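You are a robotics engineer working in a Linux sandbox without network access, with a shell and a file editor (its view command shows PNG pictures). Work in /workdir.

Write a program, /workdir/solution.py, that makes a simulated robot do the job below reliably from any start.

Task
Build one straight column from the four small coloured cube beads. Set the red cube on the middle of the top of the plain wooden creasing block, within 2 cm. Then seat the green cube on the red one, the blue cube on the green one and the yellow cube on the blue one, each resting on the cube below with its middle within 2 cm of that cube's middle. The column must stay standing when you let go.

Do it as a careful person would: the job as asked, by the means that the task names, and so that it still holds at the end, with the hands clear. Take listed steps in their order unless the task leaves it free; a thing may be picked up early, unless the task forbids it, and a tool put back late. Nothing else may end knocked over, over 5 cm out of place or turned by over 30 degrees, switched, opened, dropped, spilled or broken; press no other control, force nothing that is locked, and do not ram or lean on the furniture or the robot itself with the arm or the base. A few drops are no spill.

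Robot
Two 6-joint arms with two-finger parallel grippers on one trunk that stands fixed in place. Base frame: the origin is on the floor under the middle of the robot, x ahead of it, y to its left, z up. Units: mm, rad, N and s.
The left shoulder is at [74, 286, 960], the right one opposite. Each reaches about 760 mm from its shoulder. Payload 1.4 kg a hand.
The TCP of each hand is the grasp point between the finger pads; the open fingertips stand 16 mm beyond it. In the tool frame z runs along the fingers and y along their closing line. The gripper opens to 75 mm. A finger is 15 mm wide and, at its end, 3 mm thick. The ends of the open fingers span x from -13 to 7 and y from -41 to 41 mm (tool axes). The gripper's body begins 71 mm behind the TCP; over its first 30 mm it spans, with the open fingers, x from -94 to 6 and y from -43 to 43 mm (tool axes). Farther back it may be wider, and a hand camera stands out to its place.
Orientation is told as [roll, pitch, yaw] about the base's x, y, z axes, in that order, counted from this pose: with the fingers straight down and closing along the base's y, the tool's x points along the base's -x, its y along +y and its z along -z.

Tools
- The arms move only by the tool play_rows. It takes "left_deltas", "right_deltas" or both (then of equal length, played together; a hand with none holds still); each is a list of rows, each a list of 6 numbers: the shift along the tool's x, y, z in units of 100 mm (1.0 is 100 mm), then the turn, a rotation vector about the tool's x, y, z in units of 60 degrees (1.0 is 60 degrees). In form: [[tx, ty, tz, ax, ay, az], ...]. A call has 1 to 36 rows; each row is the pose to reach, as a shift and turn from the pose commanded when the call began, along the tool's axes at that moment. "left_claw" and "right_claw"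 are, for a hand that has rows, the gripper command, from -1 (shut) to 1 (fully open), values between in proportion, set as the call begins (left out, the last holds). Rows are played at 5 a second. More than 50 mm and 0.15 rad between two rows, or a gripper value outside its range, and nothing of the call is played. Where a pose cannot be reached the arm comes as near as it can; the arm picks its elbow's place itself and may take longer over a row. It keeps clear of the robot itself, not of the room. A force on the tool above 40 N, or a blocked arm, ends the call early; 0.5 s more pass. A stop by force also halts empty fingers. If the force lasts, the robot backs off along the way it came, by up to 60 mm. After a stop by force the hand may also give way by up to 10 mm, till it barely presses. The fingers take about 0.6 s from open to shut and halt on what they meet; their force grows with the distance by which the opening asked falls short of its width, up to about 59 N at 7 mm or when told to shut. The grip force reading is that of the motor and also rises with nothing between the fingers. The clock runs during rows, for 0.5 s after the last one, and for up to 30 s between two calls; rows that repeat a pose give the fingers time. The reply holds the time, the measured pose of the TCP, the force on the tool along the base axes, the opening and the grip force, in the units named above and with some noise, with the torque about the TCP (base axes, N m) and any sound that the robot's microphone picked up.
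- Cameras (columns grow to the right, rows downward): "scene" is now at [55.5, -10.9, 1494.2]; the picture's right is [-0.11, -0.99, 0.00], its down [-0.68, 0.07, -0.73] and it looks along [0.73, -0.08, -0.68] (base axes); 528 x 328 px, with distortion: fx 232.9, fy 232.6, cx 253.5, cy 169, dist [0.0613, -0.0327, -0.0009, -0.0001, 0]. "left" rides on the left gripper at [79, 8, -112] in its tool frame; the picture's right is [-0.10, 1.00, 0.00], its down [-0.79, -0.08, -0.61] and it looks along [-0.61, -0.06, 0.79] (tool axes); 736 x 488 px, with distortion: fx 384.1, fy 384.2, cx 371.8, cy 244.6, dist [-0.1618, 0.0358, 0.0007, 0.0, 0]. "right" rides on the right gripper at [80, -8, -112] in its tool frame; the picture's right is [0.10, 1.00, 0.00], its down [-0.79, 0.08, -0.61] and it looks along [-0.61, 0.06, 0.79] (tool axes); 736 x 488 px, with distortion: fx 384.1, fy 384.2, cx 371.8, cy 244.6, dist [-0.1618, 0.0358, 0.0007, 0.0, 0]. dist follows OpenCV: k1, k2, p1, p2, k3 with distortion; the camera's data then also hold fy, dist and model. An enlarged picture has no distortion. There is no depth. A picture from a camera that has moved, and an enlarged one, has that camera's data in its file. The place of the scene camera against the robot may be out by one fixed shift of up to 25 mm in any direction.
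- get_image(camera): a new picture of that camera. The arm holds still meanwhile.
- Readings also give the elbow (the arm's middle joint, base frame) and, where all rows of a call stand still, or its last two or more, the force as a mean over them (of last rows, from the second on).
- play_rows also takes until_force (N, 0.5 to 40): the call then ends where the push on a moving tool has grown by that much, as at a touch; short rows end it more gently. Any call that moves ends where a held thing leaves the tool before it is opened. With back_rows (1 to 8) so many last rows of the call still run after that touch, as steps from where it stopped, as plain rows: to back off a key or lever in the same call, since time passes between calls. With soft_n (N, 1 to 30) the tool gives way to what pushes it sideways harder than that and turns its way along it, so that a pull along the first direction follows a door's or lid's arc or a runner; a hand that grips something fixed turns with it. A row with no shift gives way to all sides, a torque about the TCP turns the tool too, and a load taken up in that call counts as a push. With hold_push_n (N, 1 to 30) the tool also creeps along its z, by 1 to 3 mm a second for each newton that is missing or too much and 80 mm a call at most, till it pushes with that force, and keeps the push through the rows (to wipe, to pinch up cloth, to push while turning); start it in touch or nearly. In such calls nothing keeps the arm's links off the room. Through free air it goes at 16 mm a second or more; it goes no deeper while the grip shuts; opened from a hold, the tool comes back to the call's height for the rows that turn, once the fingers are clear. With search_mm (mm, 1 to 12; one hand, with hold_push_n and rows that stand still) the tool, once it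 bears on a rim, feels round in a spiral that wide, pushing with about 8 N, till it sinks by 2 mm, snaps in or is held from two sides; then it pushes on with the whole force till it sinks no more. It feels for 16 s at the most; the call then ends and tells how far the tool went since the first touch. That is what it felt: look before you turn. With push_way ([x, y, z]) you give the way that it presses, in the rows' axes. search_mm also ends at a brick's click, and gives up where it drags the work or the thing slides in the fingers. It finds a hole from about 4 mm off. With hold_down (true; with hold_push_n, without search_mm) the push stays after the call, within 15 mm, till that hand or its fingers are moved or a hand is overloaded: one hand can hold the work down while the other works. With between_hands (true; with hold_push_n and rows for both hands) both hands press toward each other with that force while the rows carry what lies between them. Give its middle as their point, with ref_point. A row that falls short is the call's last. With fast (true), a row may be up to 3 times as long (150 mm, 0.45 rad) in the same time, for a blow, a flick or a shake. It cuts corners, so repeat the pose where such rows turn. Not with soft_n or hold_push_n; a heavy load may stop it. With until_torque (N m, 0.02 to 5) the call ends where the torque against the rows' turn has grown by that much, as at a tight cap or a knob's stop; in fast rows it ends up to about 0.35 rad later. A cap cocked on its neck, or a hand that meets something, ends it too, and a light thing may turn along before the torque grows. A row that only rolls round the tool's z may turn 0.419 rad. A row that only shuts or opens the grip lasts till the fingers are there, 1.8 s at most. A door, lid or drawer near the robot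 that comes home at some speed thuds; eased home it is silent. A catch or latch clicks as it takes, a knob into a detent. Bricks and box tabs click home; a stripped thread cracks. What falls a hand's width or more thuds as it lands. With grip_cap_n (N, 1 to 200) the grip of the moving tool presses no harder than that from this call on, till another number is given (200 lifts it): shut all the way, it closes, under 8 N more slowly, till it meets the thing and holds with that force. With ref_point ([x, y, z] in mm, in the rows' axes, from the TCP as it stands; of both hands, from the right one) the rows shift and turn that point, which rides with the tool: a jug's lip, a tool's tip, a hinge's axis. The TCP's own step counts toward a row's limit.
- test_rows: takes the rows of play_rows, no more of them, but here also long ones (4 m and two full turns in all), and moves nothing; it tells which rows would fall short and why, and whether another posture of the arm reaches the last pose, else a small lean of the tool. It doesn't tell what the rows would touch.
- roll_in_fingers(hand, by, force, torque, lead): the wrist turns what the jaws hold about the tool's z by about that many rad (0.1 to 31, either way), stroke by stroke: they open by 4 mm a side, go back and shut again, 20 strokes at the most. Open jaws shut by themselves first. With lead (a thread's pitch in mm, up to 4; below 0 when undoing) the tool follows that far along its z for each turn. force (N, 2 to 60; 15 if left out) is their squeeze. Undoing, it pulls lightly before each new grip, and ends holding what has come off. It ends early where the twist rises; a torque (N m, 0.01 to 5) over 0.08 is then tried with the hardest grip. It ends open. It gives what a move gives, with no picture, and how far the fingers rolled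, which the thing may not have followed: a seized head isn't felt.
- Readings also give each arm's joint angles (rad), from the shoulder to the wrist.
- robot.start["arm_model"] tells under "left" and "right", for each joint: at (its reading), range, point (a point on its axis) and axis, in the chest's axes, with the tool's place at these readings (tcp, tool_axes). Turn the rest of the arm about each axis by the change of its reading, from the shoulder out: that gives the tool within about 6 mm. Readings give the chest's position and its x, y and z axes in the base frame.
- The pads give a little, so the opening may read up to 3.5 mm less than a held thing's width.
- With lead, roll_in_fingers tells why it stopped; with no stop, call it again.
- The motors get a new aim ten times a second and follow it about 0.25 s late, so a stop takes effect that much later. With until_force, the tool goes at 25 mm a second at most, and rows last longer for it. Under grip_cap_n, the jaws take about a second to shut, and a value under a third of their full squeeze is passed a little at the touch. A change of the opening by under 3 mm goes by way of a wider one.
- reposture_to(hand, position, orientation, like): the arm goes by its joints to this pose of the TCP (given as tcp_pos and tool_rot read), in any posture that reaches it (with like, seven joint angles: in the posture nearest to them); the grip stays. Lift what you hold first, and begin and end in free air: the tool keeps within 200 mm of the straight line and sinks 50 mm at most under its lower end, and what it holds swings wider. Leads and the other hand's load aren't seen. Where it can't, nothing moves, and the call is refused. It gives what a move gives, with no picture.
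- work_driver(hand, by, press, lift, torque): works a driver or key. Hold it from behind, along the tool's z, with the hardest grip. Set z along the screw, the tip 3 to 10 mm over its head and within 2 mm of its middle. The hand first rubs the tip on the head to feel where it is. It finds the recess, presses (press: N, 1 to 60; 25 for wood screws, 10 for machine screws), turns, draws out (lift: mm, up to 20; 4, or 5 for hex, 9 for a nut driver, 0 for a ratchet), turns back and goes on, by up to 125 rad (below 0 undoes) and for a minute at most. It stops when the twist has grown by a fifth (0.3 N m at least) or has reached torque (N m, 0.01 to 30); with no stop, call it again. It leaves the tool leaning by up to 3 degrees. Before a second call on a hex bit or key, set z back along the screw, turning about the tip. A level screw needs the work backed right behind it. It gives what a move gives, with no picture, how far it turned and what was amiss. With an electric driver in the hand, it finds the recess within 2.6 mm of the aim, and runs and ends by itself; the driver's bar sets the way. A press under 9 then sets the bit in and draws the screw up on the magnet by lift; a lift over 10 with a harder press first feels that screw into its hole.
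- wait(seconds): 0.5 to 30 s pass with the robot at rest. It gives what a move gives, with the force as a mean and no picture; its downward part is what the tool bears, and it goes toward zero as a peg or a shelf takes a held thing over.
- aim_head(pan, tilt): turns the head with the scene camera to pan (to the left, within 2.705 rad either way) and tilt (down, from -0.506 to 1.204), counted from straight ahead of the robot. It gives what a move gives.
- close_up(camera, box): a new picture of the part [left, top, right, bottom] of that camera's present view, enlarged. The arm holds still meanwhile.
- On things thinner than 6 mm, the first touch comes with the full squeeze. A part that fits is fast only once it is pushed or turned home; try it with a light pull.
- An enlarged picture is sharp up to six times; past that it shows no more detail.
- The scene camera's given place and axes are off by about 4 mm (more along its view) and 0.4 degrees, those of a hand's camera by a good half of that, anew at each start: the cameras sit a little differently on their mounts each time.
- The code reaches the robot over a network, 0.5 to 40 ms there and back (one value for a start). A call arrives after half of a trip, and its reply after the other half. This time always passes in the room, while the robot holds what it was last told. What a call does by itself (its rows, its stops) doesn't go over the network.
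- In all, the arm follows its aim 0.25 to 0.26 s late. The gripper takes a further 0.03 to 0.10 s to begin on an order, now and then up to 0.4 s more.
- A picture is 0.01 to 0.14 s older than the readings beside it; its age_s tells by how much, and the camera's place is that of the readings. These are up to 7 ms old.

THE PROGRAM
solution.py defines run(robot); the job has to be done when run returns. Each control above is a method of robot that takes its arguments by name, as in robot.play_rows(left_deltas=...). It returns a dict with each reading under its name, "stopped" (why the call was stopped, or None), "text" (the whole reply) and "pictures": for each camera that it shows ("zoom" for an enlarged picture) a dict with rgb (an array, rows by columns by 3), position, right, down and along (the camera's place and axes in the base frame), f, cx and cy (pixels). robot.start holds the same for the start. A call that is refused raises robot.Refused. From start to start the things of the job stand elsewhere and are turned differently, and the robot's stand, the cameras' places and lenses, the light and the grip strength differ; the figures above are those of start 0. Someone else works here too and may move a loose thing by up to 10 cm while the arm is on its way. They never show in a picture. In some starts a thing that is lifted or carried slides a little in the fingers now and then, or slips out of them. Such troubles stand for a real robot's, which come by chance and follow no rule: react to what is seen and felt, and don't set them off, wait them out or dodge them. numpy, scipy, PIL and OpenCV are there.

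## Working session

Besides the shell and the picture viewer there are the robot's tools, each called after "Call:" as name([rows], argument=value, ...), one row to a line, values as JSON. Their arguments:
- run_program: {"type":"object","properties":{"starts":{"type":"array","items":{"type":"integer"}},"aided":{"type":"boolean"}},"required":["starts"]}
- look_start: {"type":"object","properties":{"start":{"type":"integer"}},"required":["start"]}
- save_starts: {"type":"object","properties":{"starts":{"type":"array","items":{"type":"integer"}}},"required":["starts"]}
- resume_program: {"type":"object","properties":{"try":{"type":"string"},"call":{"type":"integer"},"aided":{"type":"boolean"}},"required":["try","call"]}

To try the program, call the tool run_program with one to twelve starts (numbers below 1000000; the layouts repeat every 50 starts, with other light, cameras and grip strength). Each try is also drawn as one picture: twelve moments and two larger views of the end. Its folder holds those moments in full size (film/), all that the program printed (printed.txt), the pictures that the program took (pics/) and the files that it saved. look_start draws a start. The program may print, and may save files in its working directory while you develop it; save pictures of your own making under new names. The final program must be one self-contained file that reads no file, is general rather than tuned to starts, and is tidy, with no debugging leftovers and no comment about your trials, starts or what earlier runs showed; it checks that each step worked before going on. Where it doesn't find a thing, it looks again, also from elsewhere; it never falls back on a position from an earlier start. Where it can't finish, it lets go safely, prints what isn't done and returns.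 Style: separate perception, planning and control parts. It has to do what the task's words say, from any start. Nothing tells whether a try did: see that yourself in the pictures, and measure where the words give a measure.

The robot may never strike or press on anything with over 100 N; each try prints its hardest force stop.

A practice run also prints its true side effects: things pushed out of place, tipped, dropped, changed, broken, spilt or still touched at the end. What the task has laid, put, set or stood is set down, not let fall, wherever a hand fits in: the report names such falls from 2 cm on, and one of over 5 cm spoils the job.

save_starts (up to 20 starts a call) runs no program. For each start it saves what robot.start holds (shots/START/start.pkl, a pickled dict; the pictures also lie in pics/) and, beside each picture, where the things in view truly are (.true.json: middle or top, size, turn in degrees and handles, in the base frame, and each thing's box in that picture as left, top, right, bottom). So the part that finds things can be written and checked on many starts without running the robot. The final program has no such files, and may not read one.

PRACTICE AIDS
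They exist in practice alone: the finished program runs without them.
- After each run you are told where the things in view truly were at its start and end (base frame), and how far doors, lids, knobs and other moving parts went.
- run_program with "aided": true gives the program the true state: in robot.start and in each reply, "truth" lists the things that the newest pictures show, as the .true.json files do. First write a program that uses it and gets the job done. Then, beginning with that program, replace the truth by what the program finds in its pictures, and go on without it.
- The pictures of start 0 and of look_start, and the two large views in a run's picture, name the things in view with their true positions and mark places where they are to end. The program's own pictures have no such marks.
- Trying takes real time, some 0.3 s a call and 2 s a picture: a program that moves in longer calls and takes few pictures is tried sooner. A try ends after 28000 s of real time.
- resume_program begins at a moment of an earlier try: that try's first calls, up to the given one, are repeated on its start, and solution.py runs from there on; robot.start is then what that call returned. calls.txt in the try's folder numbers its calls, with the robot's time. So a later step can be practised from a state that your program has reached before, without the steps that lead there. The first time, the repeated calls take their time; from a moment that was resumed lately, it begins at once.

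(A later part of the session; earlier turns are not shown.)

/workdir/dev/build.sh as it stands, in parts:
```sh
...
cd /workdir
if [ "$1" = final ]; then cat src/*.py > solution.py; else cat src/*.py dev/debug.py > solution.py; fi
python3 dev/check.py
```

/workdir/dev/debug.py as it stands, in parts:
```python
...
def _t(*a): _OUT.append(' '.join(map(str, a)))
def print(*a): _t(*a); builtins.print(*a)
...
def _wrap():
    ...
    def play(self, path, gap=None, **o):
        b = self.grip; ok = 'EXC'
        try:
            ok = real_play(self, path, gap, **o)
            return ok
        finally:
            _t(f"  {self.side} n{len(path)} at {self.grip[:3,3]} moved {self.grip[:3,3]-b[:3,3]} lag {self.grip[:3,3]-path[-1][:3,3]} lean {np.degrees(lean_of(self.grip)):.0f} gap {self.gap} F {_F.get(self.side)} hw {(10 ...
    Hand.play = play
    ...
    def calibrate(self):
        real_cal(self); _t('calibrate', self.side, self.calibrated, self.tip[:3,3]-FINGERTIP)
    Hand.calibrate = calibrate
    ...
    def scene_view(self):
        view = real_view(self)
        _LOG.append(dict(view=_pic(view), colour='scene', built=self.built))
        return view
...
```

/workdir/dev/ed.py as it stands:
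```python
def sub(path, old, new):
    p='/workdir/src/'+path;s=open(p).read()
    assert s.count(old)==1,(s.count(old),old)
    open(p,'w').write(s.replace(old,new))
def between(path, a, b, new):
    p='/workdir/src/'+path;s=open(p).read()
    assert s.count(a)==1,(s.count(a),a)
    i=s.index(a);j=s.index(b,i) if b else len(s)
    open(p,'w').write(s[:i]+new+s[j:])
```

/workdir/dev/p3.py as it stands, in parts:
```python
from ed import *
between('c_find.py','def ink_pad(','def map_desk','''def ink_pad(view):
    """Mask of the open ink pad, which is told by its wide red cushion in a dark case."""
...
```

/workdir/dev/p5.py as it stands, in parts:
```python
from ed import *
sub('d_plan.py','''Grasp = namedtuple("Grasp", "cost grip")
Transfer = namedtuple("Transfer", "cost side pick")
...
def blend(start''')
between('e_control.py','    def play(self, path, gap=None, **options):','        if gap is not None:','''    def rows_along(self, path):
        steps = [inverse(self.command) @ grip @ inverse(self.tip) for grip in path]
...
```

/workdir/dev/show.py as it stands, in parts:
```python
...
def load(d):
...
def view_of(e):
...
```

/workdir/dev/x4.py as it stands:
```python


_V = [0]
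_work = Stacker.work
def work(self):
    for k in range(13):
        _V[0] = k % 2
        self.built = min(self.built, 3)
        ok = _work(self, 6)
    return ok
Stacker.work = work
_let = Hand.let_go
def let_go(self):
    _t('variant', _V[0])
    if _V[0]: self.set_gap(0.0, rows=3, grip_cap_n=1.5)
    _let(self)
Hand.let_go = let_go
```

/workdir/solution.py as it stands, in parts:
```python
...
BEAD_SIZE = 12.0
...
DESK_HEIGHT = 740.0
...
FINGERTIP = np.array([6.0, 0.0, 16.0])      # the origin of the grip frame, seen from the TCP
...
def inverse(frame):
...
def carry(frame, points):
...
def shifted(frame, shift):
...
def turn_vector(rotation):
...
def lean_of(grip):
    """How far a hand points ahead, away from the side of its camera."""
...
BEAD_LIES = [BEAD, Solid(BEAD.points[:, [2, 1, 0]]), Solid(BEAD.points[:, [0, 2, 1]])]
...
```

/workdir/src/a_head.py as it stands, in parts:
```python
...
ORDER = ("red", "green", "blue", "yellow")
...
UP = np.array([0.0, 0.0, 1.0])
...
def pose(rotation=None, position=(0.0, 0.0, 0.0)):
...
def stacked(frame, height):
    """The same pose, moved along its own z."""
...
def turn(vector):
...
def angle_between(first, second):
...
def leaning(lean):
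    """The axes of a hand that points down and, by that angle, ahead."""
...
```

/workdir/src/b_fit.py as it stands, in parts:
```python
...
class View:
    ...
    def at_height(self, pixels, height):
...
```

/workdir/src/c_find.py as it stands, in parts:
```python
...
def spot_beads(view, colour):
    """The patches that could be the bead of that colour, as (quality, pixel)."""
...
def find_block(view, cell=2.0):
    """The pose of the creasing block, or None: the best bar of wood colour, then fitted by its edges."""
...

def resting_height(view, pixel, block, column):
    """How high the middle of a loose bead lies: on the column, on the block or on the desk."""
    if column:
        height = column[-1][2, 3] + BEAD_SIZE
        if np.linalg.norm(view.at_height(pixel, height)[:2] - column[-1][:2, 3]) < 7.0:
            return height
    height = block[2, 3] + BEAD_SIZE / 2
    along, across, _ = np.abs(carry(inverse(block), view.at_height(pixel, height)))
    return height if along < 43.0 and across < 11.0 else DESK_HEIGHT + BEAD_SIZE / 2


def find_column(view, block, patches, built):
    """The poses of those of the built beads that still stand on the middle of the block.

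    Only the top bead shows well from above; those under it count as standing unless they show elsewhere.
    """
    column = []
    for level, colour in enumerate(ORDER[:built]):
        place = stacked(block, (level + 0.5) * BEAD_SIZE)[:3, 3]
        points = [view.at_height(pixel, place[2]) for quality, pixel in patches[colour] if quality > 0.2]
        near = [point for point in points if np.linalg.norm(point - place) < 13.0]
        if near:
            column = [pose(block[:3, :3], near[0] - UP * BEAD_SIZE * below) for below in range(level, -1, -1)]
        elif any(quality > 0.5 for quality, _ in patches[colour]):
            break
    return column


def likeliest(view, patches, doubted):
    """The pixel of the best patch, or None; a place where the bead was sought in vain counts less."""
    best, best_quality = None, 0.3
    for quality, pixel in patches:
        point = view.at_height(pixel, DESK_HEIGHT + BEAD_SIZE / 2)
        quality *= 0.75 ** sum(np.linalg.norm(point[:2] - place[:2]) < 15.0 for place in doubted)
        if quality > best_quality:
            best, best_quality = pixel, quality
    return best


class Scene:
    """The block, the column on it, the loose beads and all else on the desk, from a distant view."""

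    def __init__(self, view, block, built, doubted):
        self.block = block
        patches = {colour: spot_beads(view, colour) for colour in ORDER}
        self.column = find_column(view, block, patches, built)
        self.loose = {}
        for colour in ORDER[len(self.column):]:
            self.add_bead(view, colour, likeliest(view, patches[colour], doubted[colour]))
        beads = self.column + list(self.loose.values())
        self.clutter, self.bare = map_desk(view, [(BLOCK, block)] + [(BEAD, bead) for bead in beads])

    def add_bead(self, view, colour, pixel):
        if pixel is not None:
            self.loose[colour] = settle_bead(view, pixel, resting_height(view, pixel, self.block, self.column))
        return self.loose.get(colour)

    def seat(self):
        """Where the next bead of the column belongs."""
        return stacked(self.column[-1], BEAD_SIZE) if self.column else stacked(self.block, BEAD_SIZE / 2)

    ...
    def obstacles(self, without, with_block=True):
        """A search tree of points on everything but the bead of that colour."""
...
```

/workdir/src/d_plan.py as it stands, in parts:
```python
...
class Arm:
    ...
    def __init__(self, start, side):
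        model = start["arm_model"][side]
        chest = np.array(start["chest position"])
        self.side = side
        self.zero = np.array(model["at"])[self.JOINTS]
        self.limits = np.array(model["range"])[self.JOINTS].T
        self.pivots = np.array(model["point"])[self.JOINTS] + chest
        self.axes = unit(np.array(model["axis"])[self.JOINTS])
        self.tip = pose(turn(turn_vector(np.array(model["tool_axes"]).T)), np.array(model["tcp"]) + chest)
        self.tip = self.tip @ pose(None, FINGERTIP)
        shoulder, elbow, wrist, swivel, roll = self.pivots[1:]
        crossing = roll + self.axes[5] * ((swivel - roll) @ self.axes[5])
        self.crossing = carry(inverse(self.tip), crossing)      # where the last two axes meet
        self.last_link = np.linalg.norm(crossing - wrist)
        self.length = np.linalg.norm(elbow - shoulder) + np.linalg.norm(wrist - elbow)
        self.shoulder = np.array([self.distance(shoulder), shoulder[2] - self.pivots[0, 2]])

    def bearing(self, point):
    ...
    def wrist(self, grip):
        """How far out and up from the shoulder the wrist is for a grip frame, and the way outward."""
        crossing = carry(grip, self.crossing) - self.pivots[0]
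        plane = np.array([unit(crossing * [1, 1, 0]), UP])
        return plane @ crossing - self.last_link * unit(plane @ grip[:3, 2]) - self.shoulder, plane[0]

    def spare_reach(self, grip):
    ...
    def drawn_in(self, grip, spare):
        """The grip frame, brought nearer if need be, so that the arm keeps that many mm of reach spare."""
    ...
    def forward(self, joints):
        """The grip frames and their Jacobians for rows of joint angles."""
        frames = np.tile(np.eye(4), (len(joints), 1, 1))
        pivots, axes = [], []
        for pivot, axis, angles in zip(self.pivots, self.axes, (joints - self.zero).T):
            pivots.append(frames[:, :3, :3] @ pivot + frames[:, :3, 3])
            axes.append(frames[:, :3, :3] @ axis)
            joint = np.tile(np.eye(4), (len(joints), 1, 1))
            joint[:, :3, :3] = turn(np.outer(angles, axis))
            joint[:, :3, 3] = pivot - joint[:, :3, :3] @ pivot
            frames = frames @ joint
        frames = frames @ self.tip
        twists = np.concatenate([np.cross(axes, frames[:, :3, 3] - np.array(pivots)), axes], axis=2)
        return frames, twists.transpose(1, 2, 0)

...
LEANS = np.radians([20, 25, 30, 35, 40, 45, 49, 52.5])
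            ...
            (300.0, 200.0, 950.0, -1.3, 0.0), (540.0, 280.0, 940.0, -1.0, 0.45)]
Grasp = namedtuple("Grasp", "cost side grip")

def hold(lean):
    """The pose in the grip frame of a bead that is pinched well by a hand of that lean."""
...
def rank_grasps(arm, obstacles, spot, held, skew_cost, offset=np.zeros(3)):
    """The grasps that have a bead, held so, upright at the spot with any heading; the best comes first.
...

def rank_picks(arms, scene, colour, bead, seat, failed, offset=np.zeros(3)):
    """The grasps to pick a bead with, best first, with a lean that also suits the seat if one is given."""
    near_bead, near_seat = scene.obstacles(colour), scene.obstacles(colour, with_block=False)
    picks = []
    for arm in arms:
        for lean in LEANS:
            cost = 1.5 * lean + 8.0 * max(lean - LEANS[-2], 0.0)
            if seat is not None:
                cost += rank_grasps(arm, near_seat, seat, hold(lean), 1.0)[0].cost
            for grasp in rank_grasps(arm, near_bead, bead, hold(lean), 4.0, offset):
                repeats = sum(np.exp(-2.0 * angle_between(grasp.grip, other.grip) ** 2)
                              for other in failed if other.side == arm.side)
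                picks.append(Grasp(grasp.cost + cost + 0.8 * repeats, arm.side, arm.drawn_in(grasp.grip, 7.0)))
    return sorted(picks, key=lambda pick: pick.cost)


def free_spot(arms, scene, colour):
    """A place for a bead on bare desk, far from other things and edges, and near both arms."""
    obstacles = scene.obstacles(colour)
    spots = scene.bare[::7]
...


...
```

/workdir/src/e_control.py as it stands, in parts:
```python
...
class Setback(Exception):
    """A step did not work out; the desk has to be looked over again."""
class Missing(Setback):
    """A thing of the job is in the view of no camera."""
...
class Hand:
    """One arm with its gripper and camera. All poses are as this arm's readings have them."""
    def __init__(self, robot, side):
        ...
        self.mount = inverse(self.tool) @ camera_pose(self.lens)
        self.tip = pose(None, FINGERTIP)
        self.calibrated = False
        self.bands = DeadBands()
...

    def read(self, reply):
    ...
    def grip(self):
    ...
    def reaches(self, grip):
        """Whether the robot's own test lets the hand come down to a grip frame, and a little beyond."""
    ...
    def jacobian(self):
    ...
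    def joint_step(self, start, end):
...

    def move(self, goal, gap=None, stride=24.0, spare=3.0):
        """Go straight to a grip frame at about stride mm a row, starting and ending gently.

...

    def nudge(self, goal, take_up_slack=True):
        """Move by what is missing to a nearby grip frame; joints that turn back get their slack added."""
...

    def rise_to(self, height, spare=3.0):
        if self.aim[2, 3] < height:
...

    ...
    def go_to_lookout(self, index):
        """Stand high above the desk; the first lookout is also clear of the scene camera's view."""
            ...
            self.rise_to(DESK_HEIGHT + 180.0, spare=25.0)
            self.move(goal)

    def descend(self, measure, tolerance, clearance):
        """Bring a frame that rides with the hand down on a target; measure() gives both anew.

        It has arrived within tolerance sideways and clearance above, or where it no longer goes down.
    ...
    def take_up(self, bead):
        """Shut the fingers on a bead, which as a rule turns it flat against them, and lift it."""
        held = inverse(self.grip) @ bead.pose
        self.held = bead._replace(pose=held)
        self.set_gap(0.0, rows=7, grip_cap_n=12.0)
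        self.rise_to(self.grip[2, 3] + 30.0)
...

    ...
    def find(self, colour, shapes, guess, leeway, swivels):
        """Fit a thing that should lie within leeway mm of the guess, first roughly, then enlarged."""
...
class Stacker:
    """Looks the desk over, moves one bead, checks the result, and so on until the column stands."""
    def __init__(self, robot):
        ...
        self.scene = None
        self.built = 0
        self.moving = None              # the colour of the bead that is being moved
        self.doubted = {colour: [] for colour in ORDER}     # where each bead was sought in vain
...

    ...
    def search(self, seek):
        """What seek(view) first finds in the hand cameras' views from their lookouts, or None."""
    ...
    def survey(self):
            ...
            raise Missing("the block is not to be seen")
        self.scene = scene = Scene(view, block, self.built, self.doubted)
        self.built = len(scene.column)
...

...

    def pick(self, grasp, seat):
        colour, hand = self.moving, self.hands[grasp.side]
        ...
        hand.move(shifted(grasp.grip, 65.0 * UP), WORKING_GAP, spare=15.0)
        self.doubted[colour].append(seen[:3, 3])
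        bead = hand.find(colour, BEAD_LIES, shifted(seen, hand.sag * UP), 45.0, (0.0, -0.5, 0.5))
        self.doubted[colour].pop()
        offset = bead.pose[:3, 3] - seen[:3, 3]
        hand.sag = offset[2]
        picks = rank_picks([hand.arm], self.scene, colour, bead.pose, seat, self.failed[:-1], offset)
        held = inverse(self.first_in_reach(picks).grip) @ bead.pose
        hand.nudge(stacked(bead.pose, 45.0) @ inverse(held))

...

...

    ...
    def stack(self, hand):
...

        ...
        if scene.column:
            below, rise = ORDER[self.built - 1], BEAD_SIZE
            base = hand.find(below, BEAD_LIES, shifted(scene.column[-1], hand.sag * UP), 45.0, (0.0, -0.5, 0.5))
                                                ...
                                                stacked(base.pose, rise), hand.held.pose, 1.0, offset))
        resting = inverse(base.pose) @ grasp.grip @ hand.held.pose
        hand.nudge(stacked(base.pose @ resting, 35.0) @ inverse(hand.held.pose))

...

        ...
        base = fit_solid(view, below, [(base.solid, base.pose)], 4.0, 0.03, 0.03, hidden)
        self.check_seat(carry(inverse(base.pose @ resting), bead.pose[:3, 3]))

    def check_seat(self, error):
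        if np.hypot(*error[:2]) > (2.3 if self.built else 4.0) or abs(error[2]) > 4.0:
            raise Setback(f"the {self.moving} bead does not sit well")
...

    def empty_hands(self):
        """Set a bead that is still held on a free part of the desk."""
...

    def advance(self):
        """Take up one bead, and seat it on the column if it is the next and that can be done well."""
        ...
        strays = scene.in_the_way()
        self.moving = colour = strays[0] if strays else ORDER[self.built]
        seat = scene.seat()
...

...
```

Call:
resume_program(try="020_start80", call=281)

```text
start 80: the program ran to its end; ended at 343 s after 49 calls; force stops 1, the hardest at 40 N; side effects: none; picture: runs/022_start80/film.png
truly, at the start (base frame, mm): bead middle [472.0, -33.0, 746.0], turned -175.0 degrees; creasing block middle [332.0, -86.0, 752.0], turned -149.0 degrees; bead middle [512.0, -86.0, 746.0], turned 152.0 degrees; bead middle [273.0, -283.0, 746.0], turned -41.0 degrees; bead middle [547.0, -261.0, 746.0], turned -17.0 degrees; folded note middle [371.0, 580.0, 744.0]; colored pencil middle [629.0, 423.0, 827.0], turned -91.0 degrees; colored pencil middle [629.0, 431.0, 826.0], turned -90.0 degrees; pencil middle [629.0, 439.0, 827.0], turned -89.0 degrees; pencil pot middle [611.0, 431.0, 788.0], turned -90.0 degrees; eraser middle [613.0, 387.0, 749.0], turned -34.0 degrees; tape spool middle [633.0, 339.0, 784.0], turned -20.0 degrees; tape roll middle [629.0, 340.0, 783.0], turned -20.0 degrees; pen cap middle [596.0, 309.0, 745.0], turned -158.0 degrees; tape dispenser middle [632.0, 338.0, 768.0], turned -20.0 degrees; black pen middle [618.0, 254.0, 745.0], turned -158.0 degrees
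truly, at the end (base frame, mm): bead middle [334.0, -89.0, 770.0], turned 121.0 degrees; creasing block middle [332.0, -86.0, 752.0], turned -149.0 degrees; bead middle [332.0, -88.0, 782.0], turned 121.0 degrees; bead middle [334.0, -90.0, 794.0], turned -58.0 degrees; bead middle [333.0, -88.0, 806.0], turned 32.0 degrees; folded note middle [371.0, 580.0, 744.0]; colored pencil middle [629.0, 423.0, 827.0], turned -91.0 degrees; colored pencil middle [629.0, 431.0, 826.0], turned -90.0 degrees; pencil middle [629.0, 439.0, 827.0], turned -89.0 degrees; pencil pot middle [611.0, 431.0, 788.0], turned -90.0 degrees; tape spool middle [633.0, 339.0, 784.0], turned -20.0 degrees; tape roll middle [629.0, 340.0, 783.0], turned -20.0 degrees; eraser middle [613.0, 387.0, 749.0], turned -34.0 degrees; pen cap middle [596.0, 309.0, 745.0], turned -158.0 degrees; tape dispenser middle [632.0, 338.0, 768.0], turned -20.0 degrees; black pen middle [618.0, 254.0, 745.0], turned -158.0 degrees
truly, parts that move: ink pad lid turns from 0 (shut) to 178 (open) degrees: 178 at the start, 178 to 178 on the way, 178 at the end; top desk pedestal drawer slides from 0 (shut) to 325 (open) mm: 0 at the start, 0 to 0 on the way, 0 at the end
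   n 25 lag [-2. -2. 10.] [ 0.1   1.04  0.86  0.31  1.56 -0.  ] None
left travel25 bend 0.62 10/0.86 10/0.86 10/0.86 10/0.85 10/0.85 10/0.85 10/0.85
   n 9 lag [-0. -3. 12.] [ 0.1   1.2   0.71  0.3   1.56 -0.  ] None
left to15 bend 0.48 12/0.71 12/0.71 12/0.71 12/0.71 12/0.71 12/0.71 12/0.71
   n 10 lag [-1. -2. -7.] [ 0.1   0.97  0.85  0.41  1.56 -0.  ] None
   n 20 lag [-1. -1. -1.] [-0.44 -0.    1.75  1.22  1.16 -1.15] None
   n 25 lag [-2. -1.  9.] [ 0.1   1.04  0.86  0.31  1.55 -0.01] None
left travel25 bend 0.62 9/0.86 9/0.86 9/0.86 9/0.86 9/0.86 9/0.86 9/0.86
   n 9 lag [-1. -2. 11.] [ 0.1   1.2   0.71  0.3   1.55 -0.01] None
left to15 bend 0.48 11/0.71 11/0.71 11/0.71 11/0.71 11/0.71 11/0.71 11/0.71
   n 10 lag [-2. -1. -7.] [ 0.1   0.97  0.85  0.41  1.55 -0.01] None
   n 20 lag [-1. -0. -1.] [-0.44  0.01  1.74  1.23  1.15 -1.16] None
   n 25 lag [-2. -2.  7.] [ 0.1   1.04  0.87  0.3   1.55 -0.02] None
left travel25 bend 0.62 7/0.87 7/0.87 7/0.87 7/0.87 7/0.87 7/0.87 7/0.87
   n 9 lag [-3. -2. 10.] [ 0.1   1.18  0.75  0.28  1.55 -0.02] None
left to15 bend 0.48 10/0.75 10/0.75 9/0.75 9/0.75 9/0.75 9/0.75 9/0.75
   n 10 lag [-1. -2. -7.] [ 0.1   0.97  0.85  0.41  1.55 -0.02] None
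   n 20 lag [ 0. -1. -1.] [-0.44  0.    1.74  1.22  1.15 -1.15] None
```

```bash
cd /workdir/dev && cat > x5.py <<'E'

def run(robot):
    np.set_printoptions(linewidth=200, suppress=True, precision=2)
    print(robot.start['text'][:900])
    for _ in range(8):
        r = robot.wait(seconds=0.5); print(r['left_tcp_pos'], r['left_joint angles'], r['left_contact_force'])
E
python3 mk.py 30 x5.py
```

```text
(no output)
```

Call:
resume_program(try="020_start80", call=291)

```text
start 80: the program ran to its end; ended at 279 s after 8 calls; force stops 0; side effects: none; picture: runs/023_start80/film.png
truly, at the start (base frame, mm): bead middle [472.0, -33.0, 746.0], turned -175.0 degrees; creasing block middle [332.0, -86.0, 752.0], turned -149.0 degrees; bead middle [512.0, -86.0, 746.0], turned 152.0 degrees; bead middle [273.0, -283.0, 746.0], turned -41.0 degrees; bead middle [547.0, -261.0, 746.0], turned -17.0 degrees; folded note middle [371.0, 580.0, 744.0]; colored pencil middle [629.0, 423.0, 827.0], turned -91.0 degrees; colored pencil middle [629.0, 431.0, 826.0], turned -90.0 degrees; pencil middle [629.0, 439.0, 827.0], turned -89.0 degrees; pencil pot middle [611.0, 431.0, 788.0], turned -90.0 degrees; eraser middle [613.0, 387.0, 749.0], turned -34.0 degrees; tape spool middle [633.0, 339.0, 784.0], turned -20.0 degrees; tape roll middle [629.0, 340.0, 783.0], turned -20.0 degrees; pen cap middle [596.0, 309.0, 745.0], turned -158.0 degrees; tape dispenser middle [632.0, 338.0, 768.0], turned -20.0 degrees; black pen middle [618.0, 254.0, 745.0], turned -158.0 degrees
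truly, at the end (base frame, mm): bead middle [334.0, -89.0, 770.0], turned 121.0 degrees; creasing block middle [332.0, -86.0, 752.0], turned -149.0 degrees; bead middle [332.0, -88.0, 782.0], turned 121.0 degrees; bead middle [334.0, -90.0, 794.0], turned -58.0 degrees; bead middle [333.0, -88.0, 806.0], turned 32.0 degrees; used-up tape core middle [705.0, 180.0, 749.0], turned -90.0 degrees; tape spool middle [633.0, 339.0, 784.0], turned -20.0 degrees; tape roll middle [629.0, 340.0, 783.0], turned -20.0 degrees; black pen middle [618.0, 254.0, 745.0], turned -158.0 degrees; tape dispenser middle [632.0, 338.0, 768.0], turned -20.0 degrees; eraser middle [880.0, 200.0, 746.0], turned -90.0 degrees; pen cap middle [596.0, 309.0, 745.0], turned -158.0 degrees; ink pad lid middle [679.0, 90.0, 743.0], turned to 178.0 degrees (shut 0.0, open 178.0); colored pencil middle [629.0, 423.0, 827.0], turned -91.0 degrees; colored pencil middle [629.0, 431.0, 826.0], turned -90.0 degrees; pencil middle [629.0, 439.0, 827.0], turned -89.0 degrees
truly, parts that move: ink pad lid turns from 0 (shut) to 178 (open) degrees: 178 at the start, 178 to 178 on the way, 178 at the end
time_s: 271.5
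left_tcp_pos: [733.4, 224.3, 929.2]
left_tool_rot: [0.012, -1.032, -0.136]
left_contact_force: [-7.9, 0.8, -0.4]
left_mean force: [-7.34, 1.36, -0.21]
left_ft_torque: [0.01, -0.03, -0.02]
left_finger_gap: 30.0
left_grip_force: 0.0
left_joint angles: [0.11, 0.998, 0.0, 0.862, 0.248, 1.56, -0.012]
left_elbow: [300.6, 273.7, 1101.5]
right_tcp_pos: [336.6, -397.5, 1004.3]
right_tool_rot: [-0.007, -0.44, 0.749]
right_contact_force: [-0.4, 0.1, 1.0]
right_mean force: [-0.11, 0.43, 0.03]
right_ft_torque: [-0.01, 0.0, -0.01]
right_finger_gap: 29.7
right_grip_force: 0.1
right_joint angles: [-0.435, -0.021, 0.0, 1.744, 1.237, 1.168, -1.145]
right_elbow: [73.6, -305.4, 1222.8]
left joints allow a turn about the tool's z of: [2.094, -2.094]
chest position: [-0.0, 0.1, 959.9]
chest axes: [[1.0, 0.0, 0.0], [0.0, 1.0, 0.0], [0.0, 0.0, 1.0]]
head pan, tilt: [-0.002, 1.002]
stops so far: 1,
[733.4, 224.2, 929.2] [0.11, 0.998, 0.0, 0.862, 0.248, 1.56, -0.012] [-7.5, 0.3, 0.0]
[733.4, 224.2, 929.2] [0.11, 0.998, 0.0, 0.862, 0.248, 1.56, -0.012] [-8.3, 1.3, -0.3]
[733.4, 224.1, 929.2] [0.11, 0.998, 0.0, 0.862, 0.248, 1.56, -0.012] [-6.5, 1.4, 0.4]
[733.5, 224.1, 929.2] [0.11, 1.0, 0.0, 0.862, 0.248, 1.56, -0.012] [-6.8, 2.0, -1.1]
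[733.5, 224.1, 929.2] [0.11, 1.0, 0.0, 0.86, 0.248, 1.56, -0.012] [-8.0, 0.9, 0.4]
[733.5, 224.0, 929.2] [0.112, 1.0, 0.0, 0.86, 0.248, 1.56, -0.012] [-6.2, 0.0, -0.9]
[733.5, 224.0, 929.2] [0.112, 1.0, 0.0, 0.86, 0.248, 1.56, -0.012] [-7.0, 1.8, -0.7]
[733.5, 224.0, 929.2] [0.112, 1.0, 0.0, 0.86, 0.248, 1.56, -0.012] [-6.4, 0.9, 0.4]
```

```bash
cd /workdir/dev && cat > x5.py <<'E'

def run(robot):
    np.set_printoptions(linewidth=200, suppress=True, precision=2)
    h = Hand(robot, 'left')
    h.read(robot.wait(seconds=0.5)); h.command = h.tool
    last = {}
    class Spy:
        def __getattr__(self, n):
            def f(**k):
                last['r'] = getattr(robot, n)(**k); return last['r']
            return f
    h.robot = Spy()
    real = h.play
    def play(*a, **k):
        r = real(*a, **k); print('  n', len(a[0]), 'sp %.0f' % h.arm.spare_reach(a[0][-1]), 'at', h.grip[:3,3].round(), 'lag', (h.grip-a[0][-1])[:3,3].round(), 'ang %.3f' % angle_between(h.grip, a[0][-1]), h.joints[1:4], last['r']['left_contact_force'], (r or '')[:20]); return r
    h.play = play
    def g(z, lean, swing=0.): return pose(turn(UP * (h.arm.bearing(np.array([800, 223, 0])) + swing)) @ leaning(np.radians(lean)), [800, 223, z])
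    h.go_to_lookout(0)
    for z, sw in ((880, 0.), (835, -0.12)):
        h.move(g(z, 52.5), spare=25.)
        try:
            for sp in (15, 7, 15, 5, 15, 3, 15, 1):
                h.move(g(z, 52.5, 0) if sp == 15 else g(z+9, 47, sw), spare=float(sp), stride=6.)
        except Setback as e: print(e); print(last['r']['text'][:400])
        h.go_to_lookout(0)
E
python3 mk.py 30 x5.py
```

```text
(no output)
```

Call:
resume_program(try="020_start80", call=1)

```text
start 80: the program ran to its end; ended at 73 s after 24 calls; force stops 2, the hardest at 40 N; side effects: none; picture: runs/024_start80/film.png
truly, at the start (base frame, mm): bead middle [472.0, -33.0, 746.0], turned -175.0 degrees; creasing block middle [332.0, -86.0, 752.0], turned -149.0 degrees; bead middle [512.0, -86.0, 746.0], turned 152.0 degrees; bead middle [273.0, -283.0, 746.0], turned -41.0 degrees; bead middle [547.0, -261.0, 746.0], turned -17.0 degrees; folded note middle [371.0, 580.0, 744.0]; colored pencil middle [629.0, 423.0, 827.0], turned -91.0 degrees; colored pencil middle [629.0, 431.0, 826.0], turned -90.0 degrees; pencil middle [629.0, 439.0, 827.0], turned -89.0 degrees; pencil pot middle [611.0, 431.0, 788.0], turned -90.0 degrees; eraser middle [613.0, 387.0, 749.0], turned -34.0 degrees; tape spool middle [633.0, 339.0, 784.0], turned -20.0 degrees; tape roll middle [629.0, 340.0, 783.0], turned -20.0 degrees; pen cap middle [596.0, 309.0, 745.0], turned -158.0 degrees; tape dispenser middle [632.0, 338.0, 768.0], turned -20.0 degrees; black pen middle [618.0, 254.0, 745.0], turned -158.0 degrees
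truly, at the end (base frame, mm): bead middle [472.0, -33.0, 746.0], turned -175.0 degrees; creasing block middle [332.0, -86.0, 752.0], turned -149.0 degrees; bead middle [273.0, -283.0, 746.0], turned -41.0 degrees; bead middle [547.0, -261.0, 746.0], turned -17.0 degrees; folded note middle [371.0, 580.0, 744.0]; colored pencil middle [629.0, 423.0, 827.0], turned -91.0 degrees; colored pencil middle [629.0, 431.0, 826.0], turned -90.0 degrees; pencil middle [629.0, 439.0, 827.0], turned -89.0 degrees; pencil pot middle [611.0, 431.0, 788.0], turned -90.0 degrees; tape spool middle [633.0, 339.0, 784.0], turned -20.0 degrees; tape roll middle [629.0, 340.0, 783.0], turned -20.0 degrees; eraser middle [613.0, 387.0, 749.0], turned -34.0 degrees; pen cap middle [596.0, 309.0, 745.0], turned -158.0 degrees; rubber stamp middle [470.0, 23.0, 777.0], turned -82.0 degrees; tape dispenser middle [632.0, 338.0, 768.0], turned -20.0 degrees; sticker tin lid middle [695.0, -272.0, 868.0], turned -80.0 degrees
truly, parts that move: ink pad lid turns from 0 (shut) to 178 (open) degrees: 178 at the start, 178 to 178 on the way, 178 at the end
5  0.69] [7.6, -0.4, -0.3] stopped in row 3 (le
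the left arm was stopped: stopped in row 3 (left hand): the force on the tool passed its limit at 40 N (the readings are from after the stop); the commanded pose is now the measured one
time_s: 28.9
left_tcp_pos: [705.9, 233.6, 880.0]
left_tool_rot: [0.0, -0.756, -0.105]
left_contact_force: [7.6, -0.4, -0.3]
left_ft_torque: [0.0, 0.08, -0.04]
left_finger_gap: 75.0
left_grip_force: 0.2
left_joint angles: [0.103, 1.199, 0.0, 0.497, 0.689, 1.569, -0.002]
left_elbow: [322.2, 273.7, 1058.3]
right_tcp_pos: [315.3, -235.9, 985.4]
right_tool_rot: [0.007, 0.002, -0.002]
right_contact_forc
  n 15 sp 25 at [674. 238. 927.] lag [1. 1. 7.] ang 0.014 [0.88 0.87 0.63] [10.5, -1.9, 3.1] 
  n 18 sp 138 at [341. 400. 986.] lag [1. 0. 1.] ang 0.030 [-0.02  1.76  1.21] [1.3, 0.6, -0.4] 
  n 25 sp 25 at [741. 232. 858.] lag [ 6.  2. 23.] ang 0.049 [1.08 0.89 0.21] [-8.6, 1.5, -0.1] 
  n 9 sp 15 at [752. 231. 859.] lag [ 6.  2. 24.] ang 0.049 [1.16 0.74 0.28] [-10.2, 1.3, 0.3] 
  n 10 sp 7 at [733. 229. 865.] lag [ 4. -0. 21.] ang 0.040 [1.18 0.59 0.51] [-12.8, 0.3, -1.5] 
  n 10 sp 15 at [747. 230. 839.] lag [2. 1. 4.] ang 0.010 [1.19 0.72 0.3 ] [8.2, -1.0, -0.7] 
  n 11 sp 5 at [738. 228. 872.] lag [ 8. -0. 28.] ang 0.056 [1.21 0.52 0.54] [-8.8, 0.9, -0.4] 
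  n 11 sp 15 at [751. 231. 849.] lag [ 6.  2. 14.] ang 0.025 [1.19 0.69 0.32] [10.3, -0.1, -0.5] 
  n 13 sp 3 at [732. 229. 853.] lag [-1.  0.  9.] ang 0.009 [1.25 0.49 0.58] [-12.5, 0.8, -2.9] 
  n 13 sp 15 at [751. 231. 847.] lag [ 5.  2. 12.] ang 0.023 [1.19 0.69 0.32] [9.4, -0.6, -0.3] 
  n 16 sp 1 at [719. 229. 820.] lag [-16.   0. -24.] ang 0.072 [1.29 0.48 0.62] [4.6, -1.0, -2.6] stopped in row 16 (l
the left arm was stopped: stopped in row 16 (left hand): the force on the tool passed its limit at 40 N (the readings are from after the stop); the commanded pose is now the measured one
time_s: 65.0
left_tcp_pos: [712.4, 230.5, 836.2]
left_tool_rot: [-0.014, -0.749, -0.209]
left_contact_force: [4.6, -1.0, -2.6]
left_mean force: [-25.73, 1.64, -2.97]
left_ft_torque: [-0.02, 0.11, 0.03]
left_finger_gap: 75.0
left_grip_force: 0.2
left_joint angles: [0.087, 1.29, 0.0, 0.485, 0.623, 1.475, -0.089]
left_elbow: [333.4, 275.6, 1031.3]
right_tcp_pos: [315.3, -235.9, 985.5]
right_tool_rot:
  n 15 sp 25 at [671. 232. 929.] lag [ 2. -1.  9.] ang 0.026 [0.86 0.89 0.62] [8.9, -0.4, 0.9] 
  n 18 sp 138 at [342. 402. 985.] lag [ 2.  2. -0.] ang 0.044 [-0.03  1.77  1.19] [2.4, 1.6, 0.3]
```

```bash
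cd /workdir && head -12 runs/024_start80/printed.txt | cut -c1-200
```

```text
  n 3 sp 91 at [378. 422. 920.] lag [ 0. -0. -0.] ang 0.000 [0.45 1.44 1.24] [-2.0, -1.6, -1.5] 
  n 13 sp 138 at [343. 401. 987.] lag [3. 1. 2.] ang 0.010 [0.   1.72 1.23] [2.3, 1.3, -0.1] 
  n 25 sp 25 at [730. 233. 893.] lag [ 3.  2. 13.] ang 0.024 [1.01 0.86 0.33] [-8.2, 1.5, 0.0] 
  n 9 sp 15 at [740. 230. 894.] lag [ 3.  1. 14.] ang 0.024 [1.09 0.71 0.4 ] [-9.7, 1.8, -0.5] 
  n 10 sp 7 at [722. 232. 901.] lag [ 3.  1. 12.] ang 0.022 [1.12 0.56 0.62] [-10.2, 1.8, -0.8] 
  n 10 sp 15 at [737. 231. 875.] lag [ 1.  1. -5.] ang 0.011 [1.12 0.7  0.41] [11.9, -0.5, 0.5] 
  n 11 sp 5 at [724. 232. 905.] lag [ 3.  1. 16.] ang 0.028 [1.14 0.51 0.64] [-12.3, 2.2, -1.9] 
  n 11 sp 15 at [739. 231. 883.] lag [2. 2. 3.] ang 0.006 [1.1  0.71 0.4 ] [8.7, -0.8, 1.4] 
  n 13 sp 3 at [718. 233. 885.] lag [-5.  2. -4.] ang 0.020 [1.17 0.49 0.68] [-32.0, 3.6, -5.3] 
  n 13 sp 15 at [712. 233. 864.] lag [-24.   3. -16.] ang 0.160 [1.2  0.5  0.69] [7.6, -0.4, -0.3] stopped in row 3 (le
the left arm was stopped: stopped in row 3 (left hand): the force on the tool passed its limit at 40 N (the readings are from after the stop); the commanded pose is now the measured one
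time_s: 28.9
```

```bash
cd /workdir/dev && cat > t19.py <<'E'
from show import *
import collections
rows=collections.defaultdict(list);false=collections.defaultdict(list);loose=collections.defaultdict(list)
for d in sorted(glob.glob('/workdir/runs/01[478]*')+glob.glob('/workdir/runs/020*')):
    try: log=pickle.load(open(d+'/log.pkl','rb'))
    except Exception: continue
    n=0
    for i,e in enumerate(log):
        if e['colour']!='scene': continue
        n+=1
        if n>5: break
        v=view_of(e);B=find_block(v)
        if B is None: print(d,i,'no block');continue
        qs=[]
        for level,c in enumerate(ORDER):
            place=stacked(B,(level+.5)*12)[:3,3];P=spot_beads(v,c)
            near=[q for q,p in P if np.linalg.norm(v.at_height(p,place[2])-place)<13]
            rest=sorted([q for q,p in P if np.linalg.norm(v.at_height(p,place[2])-place)>=13],reverse=True)+[0,0]
            qs.append(max(near,default=0))
            if level>=e['built']: loose[c].append(rest[0]);false[c].append(rest[1])
            else: false[c].append(rest[0])
        rows[e['built']].append(qs)
for b in sorted(rows):
    r=np.array(rows[b]);print('built',b,len(r),'min',r.min(0),'p10',np.percentile(r,10,axis=0),'med',np.median(r,0),'max',r.max(0))
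for c in ORDER: print(c,'loose',np.sort(loose[c])[:6],'false',np.sort(false[c])[-8:])
E
python3 t19.py; python3 -c "
import pickle;s=pickle.load(open('/workdir/shots/30/start.pkl','rb'));print(s['arm_model']['left']['range'])"
```

```text
built 0 19 min [0 0 0 0] p10 [0. 0. 0. 0.] med [0. 0. 0. 0.] max [0 0 0 0]
built 1 22 min [0.57 0.   0.   0.  ] p10 [0.68 0.   0.   0.  ] med [0.76 0.   0.   0.  ] max [0.89 0.   0.   0.  ]
built 2 21 min [0.   0.64 0.   0.  ] p10 [0.   0.72 0.   0.  ] med [0.   0.76 0.   0.  ] max [0.21 0.84 0.   0.  ]
built 3 20 min [0. 0. 0. 0.] p10 [0.   0.   0.64 0.  ] med [0.12 0.15 0.72 0.  ] max [0.2  0.77 0.8  0.  ]
built 4 13 min [0.   0.   0.   0.34] p10 [0.   0.   0.   0.67] med [0.   0.15 0.09 0.71] max [0.2  0.25 0.21 0.75]
red loose [0.4  0.74 0.79 0.85 0.86 0.89] false [0.15 0.15 0.15 0.17 0.18 0.18 0.19 0.22]
green loose [0.6  0.61 0.63 0.65 0.66 0.66] false [0.16 0.25 0.25 0.25 0.25 0.25 0.26 0.27]
blue loose [0.68 0.69 0.69 0.7  0.7  0.7 ] false [0.16 0.17 0.17 0.17 0.17 0.26 0.3  0.84]
yellow loose [0.58 0.58 0.59 0.59 0.6  0.6 ] false [0.07 0.07 0.07 0.07 0.07 0.07 0.08 0.08]
[[-2.58309, 3.01942], [-1.53589, 2.05949], [0.0, 0.0], [0.03491, 3.05433], [-1.53589, 1.53589], [0.03491, 3.10669], [-2.05949, 2.05949]]
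```

```bash
cd /workdir/dev && python3 - <<'E'
from ed import *
# ---- perception
between('c_find.py','def resting_height(','def likeliest(','''def resting_height(view, pixel, block):
    """How high the middle of a loose bead lies: on the block or on the desk."""
    height = block[2, 3] + BEAD_SIZE / 2
    along, across, _ = np.abs(carry(inverse(block), view.at_height(pixel, height)))
    return height if along < 43.0 and across < 11.0 else DESK_HEIGHT + BEAD_SIZE / 2


def find_column(view, block, patches, most):
    """The poses of the beads, so many at most, that stand in their order on the middle of the block.

    Only the top bead shows well from above; those under it count as standing unless they show elsewhere.
    """
    column = []
    for level, colour in enumerate(ORDER[:most]):
        place = stacked(block, (level + 0.5) * BEAD_SIZE)[:3, 3]
        for quality, pixel in sorted(patches[colour], key=lambda patch: -patch[0]):
            point = view.at_height(pixel, place[2])
            if quality > 0.26 and np.linalg.norm(point - place) < 13.0:
                column = [pose(block[:3, :3], point - UP * BEAD_SIZE * k) for k in range(level, -1, -1)]
                break
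        if any(quality > 0.5 for quality, _ in patches[colour]):
            break
    return column


''')
sub('c_find.py','''    def __init__(self, view, block, built, doubted):''','''    def __init__(self, view, block, most, doubted):''')
sub('c_find.py','find_column(view, block, patches, built)\n        self.loose','find_column(view, block, patches, most)\n        self.loose')
sub('c_find.py','resting_height(view, pixel, self.block, self.column))','resting_height(view, pixel, self.block))')
sub('c_find.py','''    def seat(self):
''','''    def loosen_top(self):
        """Count the top bead of the column as one that is still to be seated."""
        top = self.column.pop()
        self.loose[ORDER[len(self.column)]] = top

    def seat(self):
''')
# ---- planning
between('d_plan.py','        self.tip = pose(turn(turn_vector(np.array(model','        self.last_link','''        self.tool = pose(turn(turn_vector(np.array(model["tool_axes"]).T)), np.array(model["tcp"]) + chest)
        self.tip = pose(None, FINGERTIP)                        # the grip frame, seen from the TCP
        shoulder, elbow, wrist, swivel, roll = self.pivots[1:]
        crossing = roll + self.axes[5] * ((swivel - roll) @ self.axes[5])
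        self.crossing = carry(inverse(self.tool), crossing)     # where the last two axes meet
''')
sub('d_plan.py','crossing = carry(grip, self.crossing) - self.pivots[0]','crossing = carry(grip @ inverse(self.tip), self.crossing) - self.pivots[0]')
sub('d_plan.py','frames = frames @ self.tip\n','frames = frames @ self.tool @ self.tip\n')
between('d_plan.py','def rank_picks(','def free_spot(','''def rank_picks(arms, scene, colour, bead, seat, failed, offset=np.zeros(3)):
    """The grasps to pick a bead with, best first, with a lean that also suits the seat if one is given."""
    near_bead, near_seat = scene.obstacles(colour), scene.obstacles(colour, with_block=False)
    ways = [(arm, lean) for arm in arms for lean in LEANS]
    seating = np.array([0.0 if seat is None else rank_grasps(arm, near_seat, seat, hold(lean), 1.0)[0].cost
                        for arm, lean in ways])
    picks = []
    for (arm, lean), cost in zip(ways, seating - seating.min()):
        cost += 1.5 * lean + 8.0 * max(lean - LEANS[-2], 0.0)
        for grasp in rank_grasps(arm, near_bead, bead, hold(lean), 4.0, offset):
            repeats = sum(np.exp(-2.0 * angle_between(grasp.grip, other.grip) ** 2)
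                          for other in failed if other.side == arm.side)
            picks.append(Grasp(grasp.cost + cost + 0.8 * repeats, arm.side, arm.drawn_in(grasp.grip, 8.0)))
    return sorted(picks, key=lambda pick: pick.cost)


''')
sub('d_plan.py','''Grasp = namedtuple''','''HOPELESS = 40.0     # a grasp that costs more is out of reach or blocked
Grasp = namedtuple''')
# ---- control
s=open('/workdir/src/e_control.py').read()
s=s.replace("        self.tip = pose(None, FINGERTIP)\n","").replace('self.tip','self.arm.tip')
open('/workdir/src/e_control.py','w').write(s)
sub('e_control.py','def move(self, goal, gap=None, stride=24.0, spare=3.0)','def move(self, goal, gap=None, stride=24.0, spare=6.0)')
sub('e_control.py','def rise_to(self, height, spare=3.0)','def rise_to(self, height, spare=6.0)')
between('e_control.py','    def nudge(','    def rise_to(','''    def shift_joints(self, grip, step):
        """Where a small step of the joints takes a grip frame."""
        twist = self.jacobian()[0] @ step
        return pose(turn(twist[3:]) @ grip[:3, :3], grip[:3, 3] + twist[:3])

    def nudge(self, goal, take_up_slack=True):
        """Move by what is missing to a nearby grip frame; joints that turn back get their slack added."""
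        slack = self.bands.slack(self.joint_step(self.grip, goal)) * take_up_slack
        aim = pose(goal[:3, :3] @ self.grip[:3, :3].T @ self.aim[:3, :3], (self.aim + goal - self.grip)[:3, 3])
        self.move(self.shift_joints(aim, slack), stride=6.0)

    def relax(self):
        """Take the strain out of the joints, so that the jolt of the fingers does not set the arm moving."""
        self.play([self.shift_joints(self.aim, -self.bands.lead)] * 2)

''')
sub('e_control.py','''            self.move(goal)

''','''            self.move(goal)
        if angle_between(self.grip, self.aim) > 0.025:      # a stop leaves the command a little in doubt
            self.command = self.tool

''')
sub('e_control.py','''        held = inverse(self.grip) @ bead.pose
        self.held = bead._replace(pose=held)
''','''        self.relax()
        held = inverse(self.grip) @ bead.pose
        self.held = bead._replace(pose=held)
''')
sub('e_control.py','''    def let_go(self):
''','''    def let_go(self):
        self.relax()
''')
sub('e_control.py','''        self.built = 0
        self.moving''','''        self.seated = []                # where each bead of the column was measured to be, from the block
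        self.moving''')
between('e_control.py','        self.scene = scene = Scene(','    def pick(','''        self.scene = scene = Scene(view, block, len(self.seated) + 1, self.doubted)
        del self.seated[len(scene.column):]
        if len(self.seated) < len(scene.column) < len(ORDER):
            scene.loosen_top()
        for colour in ORDER[len(scene.column):][:1]:
            if colour not in scene.loose and self.search(lambda other: scene.add_bead(
                    other, colour, likeliest(other, spot_beads(other, colour), self.doubted[colour]))) is None:
                raise Missing(f"the {colour} bead is not to be seen")

    def first_in_reach(self, grasps):
        for grasp in grasps:
            if grasp.cost < HOPELESS and self.hands[grasp.side].reaches(grasp.grip):
                return grasp
        raise Setback(f"no way to hold the {self.moving} bead is in reach")

''')
sub('e_control.py','''        self.doubted[colour].append(seen[:3, 3])
        bead = hand.find(colour, BEAD_LIES, shifted(seen, hand.sag * UP), 45.0, (0.0, -0.5, 0.5))
        self.doubted[colour].pop()
        offset = bead.pose[:3, 3] - seen[:3, 3]
        hand.sag = offset[2]
        picks = rank_picks([hand.arm], self.scene, colour, bead.pose, seat, self.failed[:-1], offset)
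        held = inverse(self.first_in_reach(picks).grip) @ bead.pose
''','''        bead = hand.find(colour, BEAD_LIES, shifted(seen, hand.sag * UP), 45.0, (0.0, -0.5, 0.5))
        offset = bead.pose[:3, 3] - seen[:3, 3]
        picks = rank_picks([hand.arm], self.scene, colour, bead.pose, seat, self.failed[:-1], offset)
        held = inverse(self.first_in_reach(picks).grip) @ bead.pose
        self.doubted[colour].pop()
        hand.sag = offset[2]
''')
sub('e_control.py','ORDER[self.built - 1], BEAD_SIZE','ORDER[len(scene.column) - 1], BEAD_SIZE')
sub('e_control.py','''        resting = inverse(base.pose) @ grasp.grip @ hand.held.pose
''','''        # The bead goes over the middle of all those under it, so that small errors do not add up.
        top = self.seated[-1] if self.seated else np.zeros(3)
        inward = scene.block[:3, :3] @ (np.mean(self.seated or [top], axis=0) - top)
        resting = inverse(base.pose) @ shifted(grasp.grip @ hand.held.pose, inward)
''')
between('e_control.py','        self.check_seat(carry(','    def empty_hands(','''        self.check_seat(top, scene.block[:3, :3].T @ (bead.pose - stacked(base.pose, rise))[:3, 3])

    def check_seat(self, top, error):
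        if np.hypot(*error[:2]) > 3.3 or abs(error[2]) > 4.0:
            raise Setback(f"the {self.moving} bead does not sit well")
        self.seated.append(top + error * [1, 1, 0])

''')
between('e_control.py','        self.moving = colour = strays[0]',None,'''        self.moving = colour = strays[0] if strays else ORDER[len(scene.column)]
        bead, seat = scene.loose[colour], scene.seat()
        self.doubted[colour].append(bead[:3, 3])
        fetch = self.first_in_reach(rank_picks(self.arms, scene, colour, bead, None, self.failed))
        for direct in [] if strays else rank_picks(self.arms, scene, colour, bead, seat, self.failed):
            if direct.cost < fetch.cost + 4.0 and self.hands[direct.side].reaches(direct.grip):
                self.pick(direct, seat)
                self.stack(self.hands[direct.side])
                return
        self.pick(fetch, None)

    def work(self, attempts=24):
        """Tell whether the whole column was seen to stand; the last rounds only clear the hands."""
        searches = 0
        for attempt in range(attempts + 3):
            try:
                self.empty_hands()
                self.survey()
                if len(self.scene.column) == len(ORDER) or attempt >= attempts:
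                    return len(self.scene.column) == len(ORDER)
                self.advance()
            except (Setback, self.robot.Refused) as setback:
                searches += isinstance(setback, Missing)
                print(f"Setback: {setback}.")
                if searches == 3:
                    break
        return False


def run(robot):
    stacker = Stacker(robot)
    if stacker.work():
        print("The column of four beads stands on the block.")
    elif len(stacker.seated) < len(ORDER):
        print("Not done: the column lacks", ", ".join(ORDER[len(stacker.seated):]))
    else:
        print("Not done: the last check of the column.")
''')
s=open('debug.py').read()
s=s.replace("self.tip[:3,3]-FINGERTIP","self.arm.tip[:3,3]-FINGERTIP").replace("built=self.built","built=len(self.seated)")
s=s.replace("""    def check_seat(self, error):
        _t('seated', self.moving, error); return real_seat(self, error)""","""    def check_seat(self, top, error):
        _t('seated', self.moving, error); return real_seat(self, top, error)""")
s=s.replace("lean {np.degrees(lean_of(self.grip)):.0f} gap","ang {angle_between(self.grip,path[-1]):.3f} lean {np.degrees(lean_of(self.grip)):.0f} gap")
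open('debug.py','w').write(s)
open('x4.py','w').write('''

_V = [0]
_work = Stacker.work
def work(self):
    ok = _work(self, 8)
    for k in range(12):
        _V[0] = k % 2
        try:
            self.scene.loosen_top(); del self.seated[3:]
            self.advance()
        except Setback as e: print('Setback', e)
        ok = _work(self, 3)
        if not ok: break
    return ok
Stacker.work = work
_relax = Hand.relax
def relax(self):
    _t('variant', _V[0])
    if not _V[0]: _relax(self)
Hand.relax = relax
''')
E
grep -n "built" ../src/*.py; ./build.sh; cat x4.py >> ../solution.py; cat check.py
```

```text
unused: ['time']
import dis,builtins,types,sys,ast
sys.path.insert(0,'/workdir');import solution
src=open('/workdir/solution.py').read();code=compile(src,'s','exec');used=set()
def walk(c):
    for i in dis.get_instructions(c):
        if i.opname=='LOAD_GLOBAL' or i.opname=='LOAD_NAME':
            used.add(i.argval)
            if i.opname=='LOAD_GLOBAL' and not hasattr(solution,i.argval) and not hasattr(builtins,i.argval): print('UNDEFINED',i.argval,c.co_name)
    for k in c.co_consts:
        if isinstance(k,types.CodeType): walk(k)
walk(code)
print('unused:',[n for n in vars(solution) if n not in used and not n.startswith('_') and n!='run'])
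T=ast.parse(src);defined={n.name for n in ast.walk(T) if isinstance(n,ast.FunctionDef)}|{n.attr for n in ast.walk(T) if isinstance(n,ast.Attribute) and isinstance(n.ctx,ast.Store)}|{n.id for n in ast.walk(T) if isinstance(n,ast.Name) and isinstance(n.ctx,ast.Store)}
for n in ast.walk(T):
    if isinstance(n,ast.Attribute) and isinstance(n.value,ast.Name) and n.value.id in('self','hand','scene','view','stacker','arm') and n.attr not in defined: print('ATTR?',n.value.id,n.attr,n.lineno)
```

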